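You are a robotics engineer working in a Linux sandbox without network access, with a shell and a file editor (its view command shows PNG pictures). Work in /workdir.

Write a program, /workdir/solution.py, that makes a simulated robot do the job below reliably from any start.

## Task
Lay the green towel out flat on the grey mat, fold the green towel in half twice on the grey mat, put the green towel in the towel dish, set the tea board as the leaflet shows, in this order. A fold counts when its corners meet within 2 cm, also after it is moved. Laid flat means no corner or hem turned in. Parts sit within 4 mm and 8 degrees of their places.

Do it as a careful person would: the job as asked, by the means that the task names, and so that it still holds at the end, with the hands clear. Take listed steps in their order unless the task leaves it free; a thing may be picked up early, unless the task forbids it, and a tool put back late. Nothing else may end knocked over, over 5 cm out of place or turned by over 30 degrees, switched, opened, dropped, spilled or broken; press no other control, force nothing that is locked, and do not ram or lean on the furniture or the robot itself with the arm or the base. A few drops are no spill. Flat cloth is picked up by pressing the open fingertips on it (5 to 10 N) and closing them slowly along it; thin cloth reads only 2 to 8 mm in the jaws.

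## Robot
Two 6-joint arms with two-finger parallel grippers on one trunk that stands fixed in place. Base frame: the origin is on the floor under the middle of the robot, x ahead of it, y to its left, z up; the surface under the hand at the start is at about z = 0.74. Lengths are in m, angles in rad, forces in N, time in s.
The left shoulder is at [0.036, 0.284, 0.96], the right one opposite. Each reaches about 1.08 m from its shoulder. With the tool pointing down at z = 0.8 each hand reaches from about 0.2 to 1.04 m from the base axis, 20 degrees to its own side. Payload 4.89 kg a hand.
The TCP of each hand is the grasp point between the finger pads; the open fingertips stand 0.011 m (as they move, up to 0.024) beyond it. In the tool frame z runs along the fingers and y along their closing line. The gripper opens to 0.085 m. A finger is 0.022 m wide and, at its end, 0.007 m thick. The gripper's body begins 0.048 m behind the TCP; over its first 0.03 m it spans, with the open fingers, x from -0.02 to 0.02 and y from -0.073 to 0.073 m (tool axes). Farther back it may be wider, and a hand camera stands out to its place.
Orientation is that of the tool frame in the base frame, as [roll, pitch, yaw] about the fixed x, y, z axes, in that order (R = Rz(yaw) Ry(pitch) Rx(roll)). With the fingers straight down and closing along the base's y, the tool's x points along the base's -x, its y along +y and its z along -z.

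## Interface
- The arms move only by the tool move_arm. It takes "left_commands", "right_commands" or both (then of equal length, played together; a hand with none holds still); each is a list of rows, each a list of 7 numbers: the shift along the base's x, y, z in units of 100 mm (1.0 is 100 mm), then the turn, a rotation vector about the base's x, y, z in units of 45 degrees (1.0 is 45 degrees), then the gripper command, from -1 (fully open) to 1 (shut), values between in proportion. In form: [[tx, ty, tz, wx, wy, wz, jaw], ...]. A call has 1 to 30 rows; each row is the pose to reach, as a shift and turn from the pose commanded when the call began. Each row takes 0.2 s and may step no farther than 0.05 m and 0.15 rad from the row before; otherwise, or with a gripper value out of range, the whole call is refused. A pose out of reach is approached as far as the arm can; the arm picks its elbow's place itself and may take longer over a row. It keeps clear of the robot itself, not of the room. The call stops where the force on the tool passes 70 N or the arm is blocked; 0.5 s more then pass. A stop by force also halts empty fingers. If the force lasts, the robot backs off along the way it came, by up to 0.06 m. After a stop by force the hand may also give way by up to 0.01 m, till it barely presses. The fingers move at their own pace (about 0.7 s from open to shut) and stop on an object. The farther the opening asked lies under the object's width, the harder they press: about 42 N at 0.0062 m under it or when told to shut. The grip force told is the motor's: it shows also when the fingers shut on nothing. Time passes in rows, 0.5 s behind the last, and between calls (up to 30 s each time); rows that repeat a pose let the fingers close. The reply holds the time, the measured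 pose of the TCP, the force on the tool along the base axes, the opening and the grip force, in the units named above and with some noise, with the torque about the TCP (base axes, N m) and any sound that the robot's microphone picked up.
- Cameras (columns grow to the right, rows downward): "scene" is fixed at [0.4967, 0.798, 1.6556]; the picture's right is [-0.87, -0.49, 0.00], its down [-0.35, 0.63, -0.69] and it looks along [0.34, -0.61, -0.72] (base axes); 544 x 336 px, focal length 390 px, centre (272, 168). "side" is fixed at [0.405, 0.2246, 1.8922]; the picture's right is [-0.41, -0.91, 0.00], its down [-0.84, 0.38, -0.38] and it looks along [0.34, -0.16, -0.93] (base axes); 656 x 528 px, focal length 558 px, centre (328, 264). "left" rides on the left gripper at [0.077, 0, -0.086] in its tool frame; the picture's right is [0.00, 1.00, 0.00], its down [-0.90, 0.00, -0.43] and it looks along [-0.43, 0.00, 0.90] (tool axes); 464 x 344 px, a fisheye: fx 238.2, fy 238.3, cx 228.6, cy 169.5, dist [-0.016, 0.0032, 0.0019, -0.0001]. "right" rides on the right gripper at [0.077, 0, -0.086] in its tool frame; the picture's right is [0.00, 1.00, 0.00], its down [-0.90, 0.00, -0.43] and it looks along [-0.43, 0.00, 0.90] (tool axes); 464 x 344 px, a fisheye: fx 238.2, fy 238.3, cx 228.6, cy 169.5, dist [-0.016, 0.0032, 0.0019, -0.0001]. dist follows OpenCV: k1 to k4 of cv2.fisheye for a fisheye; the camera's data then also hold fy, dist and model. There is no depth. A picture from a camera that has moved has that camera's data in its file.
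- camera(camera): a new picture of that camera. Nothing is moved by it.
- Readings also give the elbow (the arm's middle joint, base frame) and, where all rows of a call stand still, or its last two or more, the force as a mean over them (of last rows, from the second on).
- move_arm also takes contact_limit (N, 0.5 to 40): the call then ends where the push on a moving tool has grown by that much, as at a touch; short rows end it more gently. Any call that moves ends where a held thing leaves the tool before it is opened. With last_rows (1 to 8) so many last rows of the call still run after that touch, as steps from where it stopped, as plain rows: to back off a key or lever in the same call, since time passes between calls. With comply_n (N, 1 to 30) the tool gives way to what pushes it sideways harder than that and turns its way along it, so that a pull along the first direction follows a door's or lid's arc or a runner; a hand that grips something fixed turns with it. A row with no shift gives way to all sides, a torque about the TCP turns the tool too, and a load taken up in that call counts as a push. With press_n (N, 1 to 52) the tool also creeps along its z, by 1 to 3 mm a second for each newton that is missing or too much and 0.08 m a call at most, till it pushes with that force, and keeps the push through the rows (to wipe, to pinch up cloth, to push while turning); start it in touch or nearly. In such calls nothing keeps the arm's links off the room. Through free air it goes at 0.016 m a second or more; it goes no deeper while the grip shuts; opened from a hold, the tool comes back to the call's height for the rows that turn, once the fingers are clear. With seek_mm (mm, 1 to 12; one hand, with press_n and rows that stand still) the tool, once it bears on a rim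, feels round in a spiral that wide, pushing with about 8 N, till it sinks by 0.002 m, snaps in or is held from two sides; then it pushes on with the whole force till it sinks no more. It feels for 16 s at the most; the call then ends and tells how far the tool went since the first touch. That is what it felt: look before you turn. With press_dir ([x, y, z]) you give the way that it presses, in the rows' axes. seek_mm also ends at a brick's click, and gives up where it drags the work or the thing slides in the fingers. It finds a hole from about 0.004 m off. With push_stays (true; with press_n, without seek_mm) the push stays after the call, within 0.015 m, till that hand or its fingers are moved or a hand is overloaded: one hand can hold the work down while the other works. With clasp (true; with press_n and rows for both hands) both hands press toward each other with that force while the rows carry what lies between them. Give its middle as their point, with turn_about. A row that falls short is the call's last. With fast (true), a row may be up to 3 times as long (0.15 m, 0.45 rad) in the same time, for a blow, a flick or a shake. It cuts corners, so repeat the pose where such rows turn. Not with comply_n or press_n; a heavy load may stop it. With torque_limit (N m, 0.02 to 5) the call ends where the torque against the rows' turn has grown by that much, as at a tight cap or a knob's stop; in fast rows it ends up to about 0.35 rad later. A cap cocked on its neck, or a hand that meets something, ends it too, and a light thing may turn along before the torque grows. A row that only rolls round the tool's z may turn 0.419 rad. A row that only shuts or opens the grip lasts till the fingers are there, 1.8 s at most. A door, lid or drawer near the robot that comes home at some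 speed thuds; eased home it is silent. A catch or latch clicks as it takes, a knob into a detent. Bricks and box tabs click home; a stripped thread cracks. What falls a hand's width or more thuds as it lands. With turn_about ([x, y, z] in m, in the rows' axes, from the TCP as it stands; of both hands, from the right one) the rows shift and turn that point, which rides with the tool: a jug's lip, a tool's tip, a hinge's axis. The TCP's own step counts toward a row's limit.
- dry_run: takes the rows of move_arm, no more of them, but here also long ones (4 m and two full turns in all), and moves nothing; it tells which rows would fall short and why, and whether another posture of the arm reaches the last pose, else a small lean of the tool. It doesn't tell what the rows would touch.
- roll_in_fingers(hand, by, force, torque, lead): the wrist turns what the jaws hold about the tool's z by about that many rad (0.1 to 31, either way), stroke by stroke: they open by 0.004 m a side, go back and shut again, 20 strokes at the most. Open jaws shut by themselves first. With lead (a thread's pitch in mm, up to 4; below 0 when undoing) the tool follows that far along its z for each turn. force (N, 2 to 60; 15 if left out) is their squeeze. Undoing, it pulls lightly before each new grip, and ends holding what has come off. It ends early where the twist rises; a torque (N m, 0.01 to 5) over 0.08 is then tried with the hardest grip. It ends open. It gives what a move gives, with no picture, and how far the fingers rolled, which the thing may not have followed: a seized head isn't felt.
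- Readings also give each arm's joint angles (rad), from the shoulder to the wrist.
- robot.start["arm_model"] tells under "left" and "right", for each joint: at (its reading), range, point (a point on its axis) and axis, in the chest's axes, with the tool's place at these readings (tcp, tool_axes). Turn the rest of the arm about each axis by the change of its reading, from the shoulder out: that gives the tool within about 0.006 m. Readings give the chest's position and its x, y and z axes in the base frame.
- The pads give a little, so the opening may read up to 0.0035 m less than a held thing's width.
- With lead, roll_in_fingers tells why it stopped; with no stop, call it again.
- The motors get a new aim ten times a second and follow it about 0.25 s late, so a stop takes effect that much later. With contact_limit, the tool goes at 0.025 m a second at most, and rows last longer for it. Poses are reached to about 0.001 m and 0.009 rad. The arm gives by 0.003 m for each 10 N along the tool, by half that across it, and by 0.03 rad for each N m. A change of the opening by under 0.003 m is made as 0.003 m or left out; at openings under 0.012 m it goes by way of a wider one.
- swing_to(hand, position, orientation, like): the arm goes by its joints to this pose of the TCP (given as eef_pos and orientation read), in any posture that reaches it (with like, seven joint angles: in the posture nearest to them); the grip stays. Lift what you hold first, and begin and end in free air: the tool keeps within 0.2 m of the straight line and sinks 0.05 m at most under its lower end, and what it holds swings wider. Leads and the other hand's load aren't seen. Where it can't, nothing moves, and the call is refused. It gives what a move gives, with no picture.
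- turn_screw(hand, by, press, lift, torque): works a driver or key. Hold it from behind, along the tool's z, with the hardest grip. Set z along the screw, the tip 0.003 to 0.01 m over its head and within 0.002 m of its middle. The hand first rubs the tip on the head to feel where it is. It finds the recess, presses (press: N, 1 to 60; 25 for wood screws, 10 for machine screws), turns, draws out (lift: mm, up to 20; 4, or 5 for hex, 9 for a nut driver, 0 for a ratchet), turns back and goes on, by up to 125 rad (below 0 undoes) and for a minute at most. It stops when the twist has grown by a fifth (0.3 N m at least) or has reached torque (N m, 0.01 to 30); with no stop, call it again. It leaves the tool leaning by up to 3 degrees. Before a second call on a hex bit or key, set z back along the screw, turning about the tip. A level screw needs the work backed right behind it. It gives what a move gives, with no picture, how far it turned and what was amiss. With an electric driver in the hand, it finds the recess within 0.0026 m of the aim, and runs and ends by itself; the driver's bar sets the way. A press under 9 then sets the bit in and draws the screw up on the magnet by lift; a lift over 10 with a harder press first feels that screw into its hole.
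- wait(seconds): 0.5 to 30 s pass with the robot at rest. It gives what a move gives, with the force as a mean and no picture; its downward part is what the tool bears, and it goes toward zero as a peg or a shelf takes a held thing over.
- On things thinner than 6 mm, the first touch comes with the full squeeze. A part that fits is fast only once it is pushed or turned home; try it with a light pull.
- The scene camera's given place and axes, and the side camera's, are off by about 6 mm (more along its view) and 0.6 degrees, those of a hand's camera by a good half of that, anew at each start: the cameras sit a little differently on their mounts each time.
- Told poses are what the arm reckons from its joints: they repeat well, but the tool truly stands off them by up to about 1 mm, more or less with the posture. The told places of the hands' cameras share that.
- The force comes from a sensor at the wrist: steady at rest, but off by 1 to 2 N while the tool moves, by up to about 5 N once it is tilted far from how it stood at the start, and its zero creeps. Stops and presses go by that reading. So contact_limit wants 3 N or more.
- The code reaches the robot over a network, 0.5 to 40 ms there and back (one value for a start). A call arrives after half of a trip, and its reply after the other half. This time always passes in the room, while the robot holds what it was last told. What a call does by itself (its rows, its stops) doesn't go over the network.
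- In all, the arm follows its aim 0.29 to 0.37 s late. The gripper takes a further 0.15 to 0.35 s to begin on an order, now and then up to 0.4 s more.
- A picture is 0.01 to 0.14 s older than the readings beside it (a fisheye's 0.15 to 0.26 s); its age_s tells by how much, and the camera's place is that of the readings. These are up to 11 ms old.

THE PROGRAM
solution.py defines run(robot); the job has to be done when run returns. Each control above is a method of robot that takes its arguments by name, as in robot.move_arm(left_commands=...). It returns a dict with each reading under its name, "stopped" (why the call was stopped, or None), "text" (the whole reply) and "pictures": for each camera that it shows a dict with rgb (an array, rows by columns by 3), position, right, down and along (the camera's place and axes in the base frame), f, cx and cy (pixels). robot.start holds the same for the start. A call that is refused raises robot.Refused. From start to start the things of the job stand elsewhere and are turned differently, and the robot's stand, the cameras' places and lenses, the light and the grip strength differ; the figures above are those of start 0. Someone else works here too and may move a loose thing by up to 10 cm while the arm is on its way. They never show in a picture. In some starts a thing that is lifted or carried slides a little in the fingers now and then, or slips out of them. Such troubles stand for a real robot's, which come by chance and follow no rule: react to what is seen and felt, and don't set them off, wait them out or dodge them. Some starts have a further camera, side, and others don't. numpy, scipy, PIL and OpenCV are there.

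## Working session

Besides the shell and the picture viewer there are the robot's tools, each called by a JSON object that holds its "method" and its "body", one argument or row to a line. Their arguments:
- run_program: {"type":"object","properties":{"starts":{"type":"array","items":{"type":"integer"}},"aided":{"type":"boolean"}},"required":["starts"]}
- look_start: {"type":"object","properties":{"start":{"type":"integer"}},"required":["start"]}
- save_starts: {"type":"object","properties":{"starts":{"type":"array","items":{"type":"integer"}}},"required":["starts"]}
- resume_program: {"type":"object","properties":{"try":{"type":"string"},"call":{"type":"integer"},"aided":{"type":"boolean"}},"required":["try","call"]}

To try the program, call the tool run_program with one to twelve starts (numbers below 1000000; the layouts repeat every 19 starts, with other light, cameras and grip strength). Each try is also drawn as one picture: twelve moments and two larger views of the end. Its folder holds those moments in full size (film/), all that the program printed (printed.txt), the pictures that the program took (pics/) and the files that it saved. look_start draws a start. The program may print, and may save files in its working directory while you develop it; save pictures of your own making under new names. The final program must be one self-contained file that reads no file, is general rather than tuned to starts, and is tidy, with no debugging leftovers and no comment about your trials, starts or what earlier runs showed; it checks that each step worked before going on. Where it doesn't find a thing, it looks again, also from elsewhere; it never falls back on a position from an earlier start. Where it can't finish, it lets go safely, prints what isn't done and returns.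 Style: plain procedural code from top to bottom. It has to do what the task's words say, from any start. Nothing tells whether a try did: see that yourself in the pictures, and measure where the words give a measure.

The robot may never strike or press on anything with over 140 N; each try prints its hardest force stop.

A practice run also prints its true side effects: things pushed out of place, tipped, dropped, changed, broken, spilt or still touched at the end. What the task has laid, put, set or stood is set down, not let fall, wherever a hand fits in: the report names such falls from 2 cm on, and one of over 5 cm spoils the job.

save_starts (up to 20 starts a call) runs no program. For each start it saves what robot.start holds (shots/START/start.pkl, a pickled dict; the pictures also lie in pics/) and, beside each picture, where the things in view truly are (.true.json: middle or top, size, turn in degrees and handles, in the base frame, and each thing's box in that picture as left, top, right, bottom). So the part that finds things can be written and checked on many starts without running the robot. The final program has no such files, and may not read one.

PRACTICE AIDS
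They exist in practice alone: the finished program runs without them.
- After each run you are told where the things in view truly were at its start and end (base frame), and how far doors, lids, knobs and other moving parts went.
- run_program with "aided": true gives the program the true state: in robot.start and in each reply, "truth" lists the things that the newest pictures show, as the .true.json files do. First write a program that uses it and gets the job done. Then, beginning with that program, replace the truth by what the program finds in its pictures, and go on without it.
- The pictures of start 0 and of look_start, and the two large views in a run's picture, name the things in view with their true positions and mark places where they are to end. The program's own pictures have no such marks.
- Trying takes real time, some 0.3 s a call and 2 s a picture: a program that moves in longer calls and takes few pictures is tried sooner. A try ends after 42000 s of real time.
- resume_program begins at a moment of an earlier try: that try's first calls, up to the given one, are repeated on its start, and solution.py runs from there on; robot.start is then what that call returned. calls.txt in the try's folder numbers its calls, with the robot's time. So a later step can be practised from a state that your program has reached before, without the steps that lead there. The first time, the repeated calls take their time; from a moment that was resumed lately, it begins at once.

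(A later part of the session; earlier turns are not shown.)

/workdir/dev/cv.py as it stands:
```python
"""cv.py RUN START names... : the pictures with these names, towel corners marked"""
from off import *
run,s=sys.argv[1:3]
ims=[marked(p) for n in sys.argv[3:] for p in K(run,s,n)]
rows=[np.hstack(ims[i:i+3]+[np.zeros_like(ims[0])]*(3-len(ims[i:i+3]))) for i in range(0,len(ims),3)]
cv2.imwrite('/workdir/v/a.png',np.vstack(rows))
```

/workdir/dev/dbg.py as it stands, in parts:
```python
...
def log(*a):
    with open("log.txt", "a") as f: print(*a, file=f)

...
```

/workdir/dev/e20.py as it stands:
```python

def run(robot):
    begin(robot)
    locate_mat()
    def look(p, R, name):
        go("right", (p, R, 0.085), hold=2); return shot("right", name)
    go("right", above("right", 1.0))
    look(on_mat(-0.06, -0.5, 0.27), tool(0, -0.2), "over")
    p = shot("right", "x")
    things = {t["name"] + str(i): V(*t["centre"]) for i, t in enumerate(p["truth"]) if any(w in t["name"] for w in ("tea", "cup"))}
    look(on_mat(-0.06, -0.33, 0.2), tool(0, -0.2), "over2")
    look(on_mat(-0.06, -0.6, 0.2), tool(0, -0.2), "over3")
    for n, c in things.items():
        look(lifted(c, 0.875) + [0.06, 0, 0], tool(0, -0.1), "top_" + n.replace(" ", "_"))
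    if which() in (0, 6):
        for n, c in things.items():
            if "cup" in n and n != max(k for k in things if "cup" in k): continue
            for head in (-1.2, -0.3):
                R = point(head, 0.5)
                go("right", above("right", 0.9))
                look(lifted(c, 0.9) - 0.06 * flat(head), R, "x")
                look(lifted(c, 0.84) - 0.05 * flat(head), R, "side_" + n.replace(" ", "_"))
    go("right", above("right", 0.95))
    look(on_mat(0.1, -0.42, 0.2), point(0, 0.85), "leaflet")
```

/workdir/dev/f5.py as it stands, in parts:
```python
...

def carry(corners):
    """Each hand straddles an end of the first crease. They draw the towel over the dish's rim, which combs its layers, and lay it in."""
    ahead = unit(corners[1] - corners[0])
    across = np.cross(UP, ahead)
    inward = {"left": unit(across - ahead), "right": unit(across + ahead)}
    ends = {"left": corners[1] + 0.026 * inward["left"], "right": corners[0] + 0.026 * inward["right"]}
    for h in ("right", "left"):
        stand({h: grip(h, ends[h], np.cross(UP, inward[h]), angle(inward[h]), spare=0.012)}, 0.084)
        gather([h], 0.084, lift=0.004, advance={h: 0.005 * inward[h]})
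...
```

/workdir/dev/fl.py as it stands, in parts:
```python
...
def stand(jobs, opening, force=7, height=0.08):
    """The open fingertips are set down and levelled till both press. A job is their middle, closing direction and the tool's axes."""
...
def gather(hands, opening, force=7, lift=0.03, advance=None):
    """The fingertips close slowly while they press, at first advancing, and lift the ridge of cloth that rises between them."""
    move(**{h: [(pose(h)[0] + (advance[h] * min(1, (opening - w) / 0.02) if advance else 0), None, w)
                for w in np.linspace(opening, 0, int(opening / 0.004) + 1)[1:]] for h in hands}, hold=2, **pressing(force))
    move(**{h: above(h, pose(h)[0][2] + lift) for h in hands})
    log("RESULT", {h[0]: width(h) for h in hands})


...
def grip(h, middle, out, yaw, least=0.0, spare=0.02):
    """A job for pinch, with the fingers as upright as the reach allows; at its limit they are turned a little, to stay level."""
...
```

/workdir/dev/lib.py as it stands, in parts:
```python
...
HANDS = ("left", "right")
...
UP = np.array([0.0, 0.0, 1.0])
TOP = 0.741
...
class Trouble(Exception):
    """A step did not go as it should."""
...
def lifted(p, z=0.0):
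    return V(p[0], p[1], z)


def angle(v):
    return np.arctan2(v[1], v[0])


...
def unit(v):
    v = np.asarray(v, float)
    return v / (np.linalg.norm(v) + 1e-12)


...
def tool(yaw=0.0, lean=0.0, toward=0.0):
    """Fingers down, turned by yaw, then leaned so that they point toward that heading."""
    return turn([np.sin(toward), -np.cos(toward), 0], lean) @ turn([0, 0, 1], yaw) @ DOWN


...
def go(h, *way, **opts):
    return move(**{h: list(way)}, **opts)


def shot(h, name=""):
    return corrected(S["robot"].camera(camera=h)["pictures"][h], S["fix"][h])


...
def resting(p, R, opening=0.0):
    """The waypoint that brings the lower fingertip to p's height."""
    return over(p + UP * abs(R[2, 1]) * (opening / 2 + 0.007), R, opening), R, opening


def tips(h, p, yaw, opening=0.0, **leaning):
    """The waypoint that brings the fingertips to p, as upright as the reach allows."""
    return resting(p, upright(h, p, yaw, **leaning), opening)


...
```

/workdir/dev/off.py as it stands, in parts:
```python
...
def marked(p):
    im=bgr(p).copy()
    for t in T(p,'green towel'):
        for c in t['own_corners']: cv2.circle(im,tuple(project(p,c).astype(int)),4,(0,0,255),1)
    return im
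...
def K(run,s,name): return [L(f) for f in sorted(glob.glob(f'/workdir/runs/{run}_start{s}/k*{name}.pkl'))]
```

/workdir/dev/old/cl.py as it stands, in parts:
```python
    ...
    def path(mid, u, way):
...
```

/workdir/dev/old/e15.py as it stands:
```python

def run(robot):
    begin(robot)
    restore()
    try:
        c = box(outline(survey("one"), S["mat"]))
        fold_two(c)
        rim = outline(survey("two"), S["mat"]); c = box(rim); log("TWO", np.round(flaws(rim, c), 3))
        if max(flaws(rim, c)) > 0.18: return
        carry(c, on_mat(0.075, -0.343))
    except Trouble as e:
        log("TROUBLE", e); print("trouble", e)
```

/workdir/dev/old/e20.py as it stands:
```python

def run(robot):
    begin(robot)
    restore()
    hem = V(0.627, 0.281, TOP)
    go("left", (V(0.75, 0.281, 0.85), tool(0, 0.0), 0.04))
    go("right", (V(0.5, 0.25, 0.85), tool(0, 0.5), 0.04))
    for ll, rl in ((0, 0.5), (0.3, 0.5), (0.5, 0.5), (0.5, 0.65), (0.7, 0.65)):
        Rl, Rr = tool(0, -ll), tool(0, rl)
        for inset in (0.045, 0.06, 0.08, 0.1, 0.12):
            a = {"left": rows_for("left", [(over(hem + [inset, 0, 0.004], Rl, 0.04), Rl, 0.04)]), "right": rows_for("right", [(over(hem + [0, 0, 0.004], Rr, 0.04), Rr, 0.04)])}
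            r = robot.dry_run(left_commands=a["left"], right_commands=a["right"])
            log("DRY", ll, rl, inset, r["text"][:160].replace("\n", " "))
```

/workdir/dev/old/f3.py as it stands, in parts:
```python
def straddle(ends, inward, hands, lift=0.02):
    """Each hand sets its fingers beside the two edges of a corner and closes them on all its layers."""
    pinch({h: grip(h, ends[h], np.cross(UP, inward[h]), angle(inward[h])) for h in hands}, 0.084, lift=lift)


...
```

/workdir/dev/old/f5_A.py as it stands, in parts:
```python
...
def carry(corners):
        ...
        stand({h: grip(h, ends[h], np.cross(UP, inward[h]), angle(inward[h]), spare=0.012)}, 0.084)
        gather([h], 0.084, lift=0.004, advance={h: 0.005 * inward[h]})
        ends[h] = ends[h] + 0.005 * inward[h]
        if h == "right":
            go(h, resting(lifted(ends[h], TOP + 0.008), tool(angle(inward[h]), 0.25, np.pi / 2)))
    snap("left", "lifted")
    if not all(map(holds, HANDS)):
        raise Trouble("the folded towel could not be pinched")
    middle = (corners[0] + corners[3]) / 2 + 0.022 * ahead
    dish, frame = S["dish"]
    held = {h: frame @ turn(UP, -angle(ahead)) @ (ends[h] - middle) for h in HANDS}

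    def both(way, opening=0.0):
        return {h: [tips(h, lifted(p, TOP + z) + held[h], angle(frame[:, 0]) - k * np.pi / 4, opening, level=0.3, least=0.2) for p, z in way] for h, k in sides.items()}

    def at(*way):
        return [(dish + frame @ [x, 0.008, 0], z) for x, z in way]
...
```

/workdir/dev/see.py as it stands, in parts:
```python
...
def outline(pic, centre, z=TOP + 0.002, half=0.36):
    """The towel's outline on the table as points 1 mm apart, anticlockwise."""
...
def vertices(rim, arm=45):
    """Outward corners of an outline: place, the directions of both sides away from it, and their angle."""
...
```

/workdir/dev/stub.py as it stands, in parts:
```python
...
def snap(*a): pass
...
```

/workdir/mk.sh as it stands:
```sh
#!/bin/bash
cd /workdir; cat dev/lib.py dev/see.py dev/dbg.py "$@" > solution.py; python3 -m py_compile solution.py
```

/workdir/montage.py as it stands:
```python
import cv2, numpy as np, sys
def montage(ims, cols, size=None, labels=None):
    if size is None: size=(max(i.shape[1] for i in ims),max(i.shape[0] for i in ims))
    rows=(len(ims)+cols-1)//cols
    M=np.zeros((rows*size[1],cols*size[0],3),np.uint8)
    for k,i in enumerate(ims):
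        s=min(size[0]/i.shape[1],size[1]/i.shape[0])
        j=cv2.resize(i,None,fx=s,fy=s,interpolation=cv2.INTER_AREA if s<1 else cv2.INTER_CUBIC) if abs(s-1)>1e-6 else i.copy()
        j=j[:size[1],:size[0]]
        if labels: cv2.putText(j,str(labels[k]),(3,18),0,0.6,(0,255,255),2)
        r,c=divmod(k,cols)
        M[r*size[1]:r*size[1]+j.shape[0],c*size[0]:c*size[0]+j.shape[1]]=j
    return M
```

View /workdir/v/a.png

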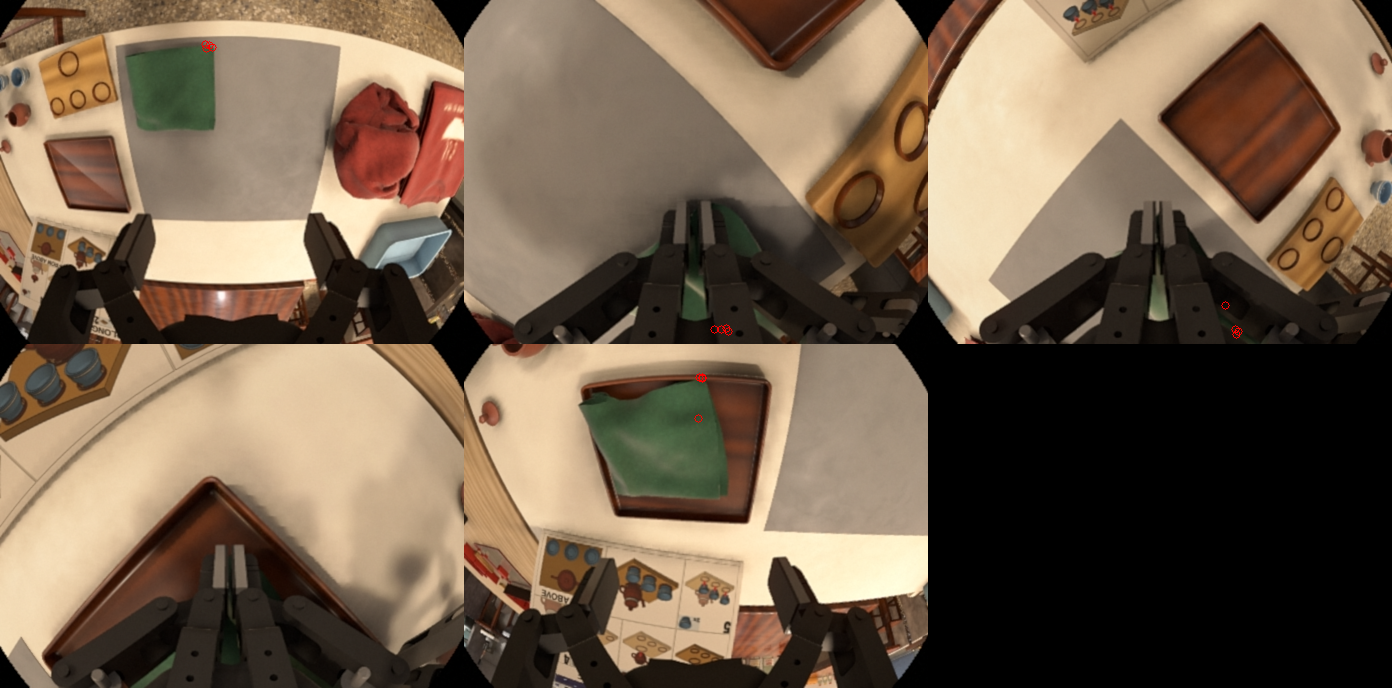

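```bash
cd /workdir; ls dev/old; grep -n "^def \|\"\"\"" dev/e1[2349].py dev/e20.py | cut -c1-170; grep -l "def carry" dev/old/* dev/*.py; for f in $(grep -l "def carry" dev/old/*); do echo $f; grep -A1 "def carry" $f | tail -1 | cut -c1-200; done
```

```text
cl.py
dbg.py
e1.py
e10.py
e15.py
e16.py
e17.py
e18.py
e2.py
e20.py
e3.py
e4.py
e5.py
e6.py
e7.py
e8.py
e9.py
f2.py
f3.py
f5_061.py
f5_062.py
f5_A.py
fd.py
fl_033.py
fl_037.py
fl_060.py
fl_062.py
px.py
see_old.py
dev/e12.py:2:def run(robot):
dev/e13.py:2:def run(robot):
dev/e14.py:2:def run(robot):
dev/e19.py:2:def run(robot):
dev/e20.py:2:def run(robot):
dev/old/e17.py
dev/old/f2.py
dev/old/f3.py
dev/old/f5_061.py
dev/old/f5_062.py
dev/old/f5_A.py
dev/old/fd.py
dev/old/fl_033.py
dev/old/fl_037.py
dev/f5.py
dev/tea.py
dev/old/e17.py
    inward = unit(corners[2] - corners[0])
dev/old/f2.py
    """Each hand straddles a near corner of the folded towel. They set its crease down at the dish's far side and lay it in."""
dev/old/f3.py
    """Each hand straddles a near corner of the folded towel. They set its crease down at the dish's far side and lay it in."""
dev/old/f5_061.py
    """Each hand straddles a near corner of the folded towel. They set its crease down at the dish's far side and lay it in."""
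dev/old/f5_062.py
    """Each hand straddles a near corner of the folded towel. They set its crease down at the dish's far side and lay it in."""
dev/old/f5_A.py
    """Each hand straddles a near corner of the folded towel. They set its crease down at the dish's far side and lay it in."""
dev/old/fd.py
    a, b = (c[0] + c[3]) / 2, (c[1] + c[2]) / 2
dev/old/fl_033.py
    """The left hand takes all four layers at an open edge and draws the towel into the dish."""
dev/old/fl_037.py
    """The left hand pinches all layers at the second crease and draws the towel into the dish."""
```

```bash
cd /workdir; for s in 58 59 61 62 65 66 67 71 74; do echo "== $s"; awk '/towel two/{f=1} f{print} /towel dish open/{if(f) exit}' runs/068_start$s/log.txt | grep -v "flicker\|carried" | sed 's/open [0-9.]* own//; s/towel //; s/lean0.0[0-9]//' | cut -c1-170; done
```

```text
== 58
   two  [[0.624, 0.393, 0.747], [0.62, 0.385, 0.745], [0.623, 0.38, 0.743], [0.627, 0.381, 0.742]] top 0.761 spread 0.014 k40
FOLDED [0.162 0.161] blunt 0.007 [0.702 0.313 0.   ]
   share r -0.46 F5.9 rise0.0 z0.7412 
RESULT {'r': 0.0049}
   share l -0.42 F13.1 rise0.0 z0.7411 
RESULT {'l': 0.0064}
   lifted  [[0.628, 0.379, 0.754], [0.635, 0.375, 0.75], [0.636, 0.376, 0.749], [0.637, 0.373, 0.742]] top 0.798 spread 0.016 k41
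   dish_placed  [[0.818, 0.098, 0.759], [0.824, 0.093, 0.756], [0.825, 0.093, 0.755], [0.831, 0.088, 0.747]] top 0.798 spread 0.020 k43
   dish  [[0.811, 0.108, 0.759], [0.798, 0.097, 0.745], [0.802, 0.097, 0.745], [0.81, 0.099, 0.745]] top 0.783 spread 0.022 k44
== 59
   two  [[0.625, 0.335, 0.745], [0.63, 0.32, 0.747], [0.635, 0.332, 0.742], [0.627, 0.336, 0.744]] top 0.764 spread 0.017 k37
FOLDED [0.161 0.16 ] blunt 0.011 [0.704 0.255 0.   ]
   share r -0.04 F8.0 rise0.0 z0.7415 
RESULT {'r': 0.0044}
   share l -0.12 F7.2 rise0.0 z0.7415 
RESULT {'l': 0.0027}
   lifted  [[0.646, 0.314, 0.756], [0.651, 0.299, 0.752], [0.645, 0.317, 0.758], [0.646, 0.314, 0.754]] top 0.793 spread 0.020 k38
   dish_placed  [[0.829, 0.087, 0.764], [0.836, 0.073, 0.765], [0.828, 0.089, 0.765], [0.829, 0.086, 0.763]] top 0.796 spread 0.018 k40
   dish  [[0.816, 0.105, 0.75], [0.818, 0.094, 0.75], [0.821, 0.108, 0.75], [0.815, 0.103, 0.748]] top 0.779 spread 0.014 k41
== 61
   two  [[0.624, 0.377, 0.748], [0.62, 0.375, 0.746], [0.626, 0.38, 0.742], [0.634, 0.38, 0.742]] top 0.756 spread 0.015 k37
FOLDED [0.165 0.156] blunt 0.006 [0.701 0.297 0.   ]
   share r -0.55 F7.1 rise0.0 z0.7418 
RESULT {'r': 0.0051}
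   share l -0.33 F12.0 rise0.0 z0.7420 
RESULT {'l': 0.0055}
   lifted  [[0.634, 0.36, 0.752], [0.64, 0.355, 0.747], [0.639, 0.359, 0.747], [0.643, 0.356, 0.744]] top 0.792 spread 0.013 k38
   dish_placed  [[0.824, 0.091, 0.757], [0.83, 0.086, 0.754], [0.829, 0.089, 0.753], [0.833, 0.086, 0.75]] top 0.797 spread 0.012 k40
   dish  [[0.809, 0.097, 0.774], [0.831, 0.101, 0.764], [0.819, 0.104, 0.752], [0.82, 0.094, 0.745]] top 0.78 spread 0.031 k41
== 62
   two  [[0.623, 0.323, 0.749], [0.621, 0.322, 0.746], [0.624, 0.33, 0.744], [0.634, 0.329, 0.742]] top 0.761 spread 0.015 k37
FOLDED [0.163 0.159] blunt 0.009 [0.7   0.248 0.   ]
   share r -0.27 F7.1 rise0.0 z0.7414 
RESULT {'r': 0.012}
   share l -0.37 F14.6 rise0.0 z0.7414 
RESULT {'l': 0.006}
   lifted  [[0.631, 0.316, 0.75], [0.637, 0.31, 0.748], [0.634, 0.316, 0.746], [0.636, 0.313, 0.742]] top 0.79 spread 0.010 k38
   dish_placed  [[0.823, 0.096, 0.757], [0.829, 0.09, 0.756], [0.826, 0.096, 0.753], [0.829, 0.092, 0.748]] top 0.798 spread 0.012 k40
   dish  [[0.806, 0.101, 0.759], [0.809, 0.095, 0.745], [0.812, 0.102, 0.745], [0.817, 0.1, 0.745]] top 0.778 spread 0.018 k41
== 65
   two  [[0.616, 0.234, 0.747], [0.618, 0.241, 0.746], [0.621, 0.246, 0.746], [0.623, 0.235, 0.742]] top 0.769 spread 0.013 k38
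FOLDED [0.156 0.158] blunt 0.009 [0.697 0.168 0.   ]
   share r 0.71 F12.7 rise0.0 z0.7416 
   share r -0.18 F10.4 rise-0.4 z0.7415 
RESULT {'r': 0.0064}
   share l -0.20 F14.8 rise0.0 z0.7407 
RESULT {'l': 0.004}
   lifted  [[0.642, 0.219, 0.746], [0.644, 0.218, 0.745], [0.644, 0.218, 0.744], [0.64, 0.22, 0.743]] top 0.799 spread 0.005 k39
   dish_placed  [[0.835, -0.007, 0.756], [0.837, -0.009, 0.755], [0.837, -0.008, 0.754], [0.915, -0.043, 0.745]] top 0.802 spread 0.088 k41
   dish  [[0.819, 0.006, 0.758], [0.828, 0.008, 0.751], [0.842, 0.002, 0.745], [0.915, -0.043, 0.745]] top 0.777 spread 0.109 k42
== 66
   two  [[0.621, 0.373, 0.746], [0.618, 0.373, 0.744], [0.623, 0.376, 0.742], [0.631, 0.373, 0.742]] top 0.76 spread 0.013 k42
FOLDED [0.161 0.157] blunt 0.014 [0.699 0.296 0.   ]
   share r 0.31 F6.9 rise0.0 z0.7419 
RESULT {'r': 0.0065}
   share l -0.10 F8.7 rise0.0 z0.7419 
RESULT {'l': 0.0059}
   lifted  [[0.629, 0.358, 0.752], [0.633, 0.359, 0.749], [0.632, 0.361, 0.746], [0.631, 0.356, 0.742]] top 0.79 spread 0.010 k43
   dish_placed  [[0.82, 0.142, 0.757], [0.823, 0.142, 0.755], [0.823, 0.144, 0.752], [0.908, 0.058, 0.745]] top 0.798 spread 0.122 k45
   dish  [[0.816, 0.151, 0.748], [0.818, 0.149, 0.745], [0.824, 0.15, 0.745], [0.908, 0.058, 0.745]] top 0.784 spread 0.131 k46
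== 67
   two  [[0.626, 0.33, 0.742], [0.62, 0.321, 0.751], [0.616, 0.328, 0.744], [0.616, 0.328, 0.742]] top 0.756 spread 0.014 k39
FOLDED [0.164 0.156] blunt 0.007 [0.698 0.253 0.   ]
   share r 0.35 F10.5 rise0.0 z0.7415 
RESULT {'r': 0.0048}
   share l -0.30 F8.3 rise0.0 z0.7411 
RESULT {'l': 0.0044}
   lifted  [[0.631, 0.314, 0.744], [0.638, 0.303, 0.756], [0.635, 0.307, 0.755], [0.633, 0.308, 0.746]] top 0.795 spread 0.018 k40
   dish_placed  [[0.825, 0.09, 0.75], [0.83, 0.081, 0.764], [0.827, 0.084, 0.762], [0.828, 0.085, 0.753]] top 0.799 spread 0.017 k42
   dish  [[0.818, 0.094, 0.745], [0.818, 0.096, 0.758], [0.808, 0.092, 0.753], [0.813, 0.083, 0.746]] top 0.78 spread 0.018 k43
== 71
== 74
   two  [[0.631, 0.379, 0.746], [0.629, 0.383, 0.744], [0.631, 0.386, 0.744], [0.644, 0.378, 0.742]] top 0.771 spread 0.016 k37
FOLDED [0.16 0.16] blunt 0.012 [0.707 0.303 0.   ]
   share r 0.39 F5.1 rise0.0 z0.7412 
RESULT {'r': 0.0051}
   share l -0.44 F5.4 rise0.0 z0.7411 
RESULT {'l': 0.0064}
   lifted  [[0.644, 0.366, 0.751], [0.646, 0.366, 0.746], [0.648, 0.365, 0.745], [0.653, 0.363, 0.743]] top 0.796 spread 0.012 k38
   dish_placed  [[0.826, 0.138, 0.758], [0.828, 0.137, 0.754], [0.83, 0.137, 0.753], [0.835, 0.134, 0.752]] top 0.801 spread 0.012 k40
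   dish  [[0.812, 0.139, 0.755], [0.811, 0.143, 0.751], [0.816, 0.146, 0.749], [0.82, 0.137, 0.745]] top 0.774 spread 0.013 k41
```

```bash
cd /workdir; grep -h "towel carried" runs/068_start{58,59,61,62,65,66,67,74}/log.txt | cut -c1-170; cat > /tmp/b1.py <<'E'
import sys; sys.path.insert(0,'/workdir/dev')
from off import *
cols=[]
for s in (58,61,65,66,74):
    ims=[K('068',s,'left_lifted')[1],K('068',s,'carried')[0],K('068',s,'dish_placed')[0],K('068',s,'left_dish')[0]]
    cols.append(np.vstack([cv2.resize(marked(p),None,fx=0.62,fy=0.62,interpolation=cv2.INTER_AREA) for p in ims]))
cv2.imwrite('v/a.png',np.hstack(cols))
E
rm -f v/a.png; python3 /tmp/b1.py
```

```text
   towel carried open 0.11 own [[0.952, 0.099, 0.889], [0.958, 0.094, 0.887], [0.96, 0.094, 0.886], [0.966, 0.089, 0.879]] top 0.932 spread 0.020 k42
   towel carried open 0.11 own [[0.963, 0.088, 0.896], [0.97, 0.073, 0.897], [0.961, 0.091, 0.897], [0.963, 0.087, 0.895]] top 0.929 spread 0.020 k39
   towel carried open 0.11 own [[0.958, 0.088, 0.888], [0.965, 0.082, 0.886], [0.964, 0.086, 0.885], [0.969, 0.082, 0.883]] top 0.929 spread 0.013 k39
   towel carried open 0.12 own [[0.957, 0.092, 0.888], [0.963, 0.087, 0.888], [0.96, 0.092, 0.885], [0.964, 0.088, 0.881]] top 0.927 spread 0.011 k39
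   towel carried open 0.11 own [[0.967, -0.018, 0.892], [0.97, -0.02, 0.892], [0.97, -0.019, 0.891], [0.974, -0.057, 0.813]] top 0.932 spread 0.088 k40
   towel carried open 0.12 own [[0.955, 0.142, 0.889], [0.958, 0.142, 0.887], [0.958, 0.144, 0.884], [0.959, 0.047, 0.805]] top 0.928 spread 0.127 k44
   towel carried open 0.12 own [[0.959, 0.09, 0.882], [0.963, 0.083, 0.897], [0.96, 0.086, 0.895], [0.961, 0.085, 0.885]] top 0.934 spread 0.017 k41
   towel carried open 0.1 own [[0.959, 0.139, 0.889], [0.962, 0.138, 0.885], [0.964, 0.138, 0.884], [0.969, 0.135, 0.884]] top 0.931 spread 0.012 k39
```

View /workdir/v/a.png

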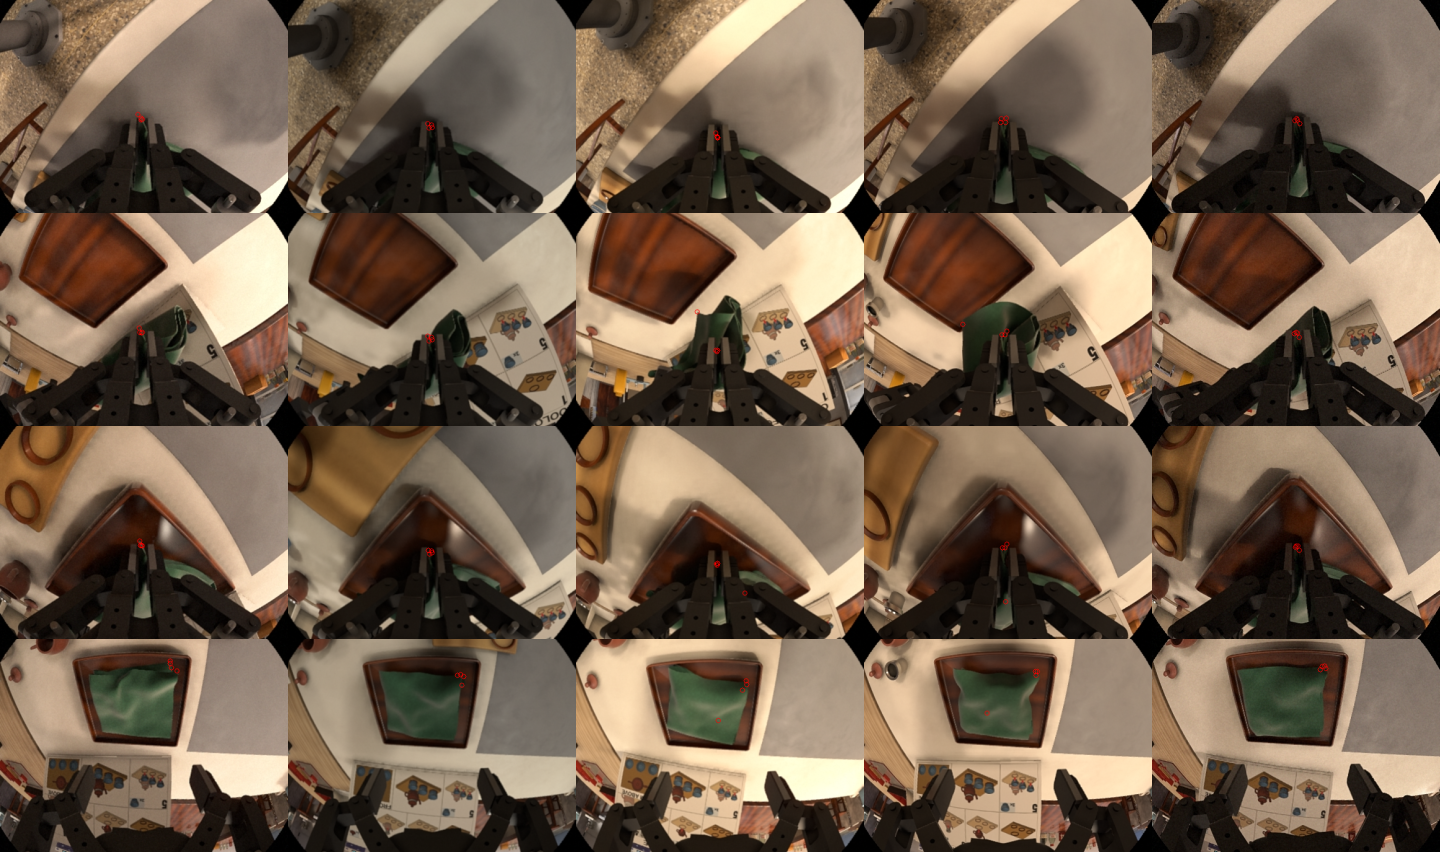

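```bash
cd /workdir; cp dev/f5.py dev/old/f5_D.py; cp dev/old/f5_A.py dev/f5.py; python3 - <<'E'
s=open('dev/f5.py').read()
a=s.index('def carry(corners)'); b=s.index('    middle = (corners[0] + corners[3]) / 2 + 0.022 * ahead')
s=s[:a]+'''def straddle(h, corner, inward, depth):
    """The hand's open fingertips stand on the mat on both sides of a corner, and gather all its layers. Gives the place of the hold."""
    middle = corner + depth * inward
    stand({h: grip(h, middle, np.cross(UP, inward), angle(inward), spare=0.012)}, 0.084)
    snap(h, "stood")
    gather([h], 0.084, lift=0.004, advance={h: 0.005 * inward})
    return middle + 0.005 * inward


def carry(corners):
    """Each hand straddles a near corner of the folded towel. They set its crease down at the dish's far side and lay it in."""
    across = unit(corners[3] - corners[0])
    ahead = np.cross(across, UP)
    sides = {"left": 1, "right": -1}
    inward = {h: unit(ahead - k * across) for h, k in sides.items()}
    ends = {"right": straddle("right", corners[0], inward["right"], 0.026)}
    snap("left", "gathered")
    go("right", resting(lifted(ends["right"], TOP + 0.008), tool(angle(inward["right"]), 0.25, np.pi / 2)))
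    go("left", tips("left", lifted(corners[3], TOP + 0.08) + 0.035 * inward["left"], angle(inward["left"]), 0.084), hold=2)
    rim = outline(shot("left", "corner"), corners[3], half=0.15)
    tip = lifted(rim[np.argmin(rim @ inward["left"][:2])])
    log("tip moved", (tip - corners[3]).round(3), [(v["p"].round(3), v["angle"].round(2), angle(v["before"]).round(2), angle(v["after"]).round(2)) for v in vertices(rim) if np.linalg.norm(v["p"] - tip) < 0.03])
    ends["left"] = straddle("left", tip, inward["left"], 0.026)
    snap("left", "lifted")
    if not all(map(holds, HANDS)):
        raise Trouble("the folded towel could not be pinched")
'''+s[b:]
open('dev/f5.py','w').write(s)
E
./mk.sh dev/fl.py dev/f5.py dev/e15.py
```

```text
(no output)
```

{"method": "resume_program", "body": {
  "try": "068_start65",
  "call": 163,
  "aided": true
}}

```text
start 65: the program ran to its end; ended at 394 s after 37 calls; force stops 0; side effects: none; picture: runs/071_start65/film.png
truly, at the start (base frame, m): green towel middle [0.936, -0.315, 0.76], its own corners [[0.973, -0.251, 0.741], [1.013, -0.382, 0.741], [0.925, -0.319, 0.785], [0.909, -0.203, 0.742]], 25% lying open; grey mat top [0.81, 0.27, 0.741], turned -90.0 degrees; towel dish top [0.885, -0.073, 0.744], turned -90.0 degrees; tea board middle [0.652, -0.04, 0.75], turned 97.0 degrees; clay teapot middle [0.702, -0.227, 0.766], turned -98.0 degrees; tea strainer middle [0.684, -0.373, 0.759], turned -75.0 degrees; teapot lid middle [0.789, -0.361, 0.756], turned -102.0 degrees; tasting cup middle [0.613, -0.198, 0.757], turned 180.0 degrees; tasting cup middle [0.611, -0.284, 0.757], turned 61.0 degrees; tasting cup middle [0.617, -0.379, 0.757], turned -81.0 degrees; leaflet middle [0.57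, -0.547, 0.873], turned 0.0 degrees; brown sugar jar middle [0.605, -0.705, 0.807], turned 0.0 degrees; towel dish middle [0.885, -0.073, 0.75], turned -90.0 degrees
truly, at the end (base frame, m): green towel middle [0.884, -0.086, 0.755], its own corners [[0.799, -0.027, 0.745], [0.801, -0.018, 0.745], [0.827, -0.006, 0.745], [0.93, -0.089, 0.745]], 24% lying open; grey mat top [0.81, 0.27, 0.741], turned -90.0 degrees; towel dish top [0.885, -0.073, 0.744], turned -90.0 degrees; tea board middle [0.652, -0.04, 0.75], turned 97.0 degrees; clay teapot middle [0.702, -0.227, 0.766], turned -98.0 degrees; tea strainer middle [0.684, -0.373, 0.759], turned -75.0 degrees; teapot lid middle [0.789, -0.361, 0.756], turned -102.0 degrees; tasting cup middle [0.613, -0.198, 0.757], turned 180.0 degrees; tasting cup middle [0.611, -0.284, 0.757], turned 61.0 degrees; tasting cup middle [0.617, -0.379, 0.757], turned -81.0 degrees; towel dish middle [0.885, -0.073, 0.75], turned -90.0 degrees; leaflet middle [1.177, -0.181, 0.873], turned -97.0 degrees
```

```bash
cd /workdir; R=$(ls -d runs/*_start65 | tail -1); echo $R; grep -v flicker $R/log.txt | sed 's/open [0-9.]* own//; s/towel //' | cut -c1-200; rm -f v/a.png; python3 dev/cv.py $(basename $R | cut -c1-3) 65 corner left_stood lifted carried dish_placed left_dish
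```

```text
runs/071_start65
start 65
   dishlook  [[0.616, 0.234, 0.747], [0.618, 0.241, 0.746], [0.621, 0.246, 0.746], [0.623, 0.235, 0.742]] top 0.769 spread 0.013 k1
dish [ 0.8842 -0.073   0.    ] 6.661338147750939e-16 0.9515039324760437
   two  [[0.616, 0.234, 0.747], [0.618, 0.241, 0.746], [0.621, 0.246, 0.746], [0.623, 0.235, 0.742]] top 0.769 spread 0.013 k2
FOLDED [0.157 0.158] blunt 0.009 [0.698 0.168 0.   ]
   share r -0.06 F7.5 rise0.0 z0.7409 lean0.00
   stood  [[0.616, 0.234, 0.747], [0.618, 0.241, 0.746], [0.621, 0.246, 0.746], [0.623, 0.235, 0.742]] top 0.769 spread 0.013 k3
RESULT {'r': 0.0052}
   gathered  [[0.616, 0.213, 0.746], [0.616, 0.22, 0.745], [0.618, 0.227, 0.745], [0.624, 0.215, 0.742]] top 0.789 spread 0.014 k4
   corner  [[0.62, 0.213, 0.746], [0.62, 0.214, 0.745], [0.62, 0.219, 0.744], [0.624, 0.215, 0.742]] top 0.799 spread 0.006 k5
tip moved [ 0.005 -0.027  0.   ] [(array([0.62 , 0.219, 0.   ]), np.float64(1.64), np.float64(0.34), np.float64(-1.3))]
   share l 1.07 F6.2 rise0.0 z0.7443 lean0.01
   share l 1.21 F6.3 rise-0.6 z0.7441 lean0.01
   share l 1.17 F7.2 rise-1.2 z0.7435 lean0.02
   share l 0.90 F7.3 rise-1.8 z0.7434 lean0.02
   share l 0.87 F7.0 rise-2.3 z0.7433 lean0.02
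   share l 1.33 F6.7 rise-2.9 z0.7428 lean0.03
   stood  [[0.619, 0.213, 0.746], [0.62, 0.214, 0.745], [0.62, 0.219, 0.744], [0.624, 0.215, 0.742]] top 0.8 spread 0.007 k6
RESULT {'l': 0.012}
   lifted  [[0.621, 0.208, 0.762], [0.623, 0.209, 0.763], [0.622, 0.218, 0.758], [0.624, 0.214, 0.742]] top 0.802 spread 0.022 k7
   carried  [[0.94, -0.027, 0.892], [0.945, -0.028, 0.891], [0.95, -0.016, 0.887], [0.97, -0.09, 0.788]] top 0.932 spread 0.125 k8
   dish_placed  [[0.807, -0.026, 0.764], [0.811, -0.028, 0.763], [0.823, -0.015, 0.745], [0.93, -0.09, 0.745]] top 0.804 spread 0.140 k9
   dish  [[0.799, -0.027, 0.745], [0.801, -0.018, 0.745], [0.827, -0.006, 0.745], [0.93, -0.089, 0.745]] top 0.788 spread 0.147 k10
FOLDED [0.15 0.15] blunt 0.009 [ 0.889 -0.084  0.   ]
```

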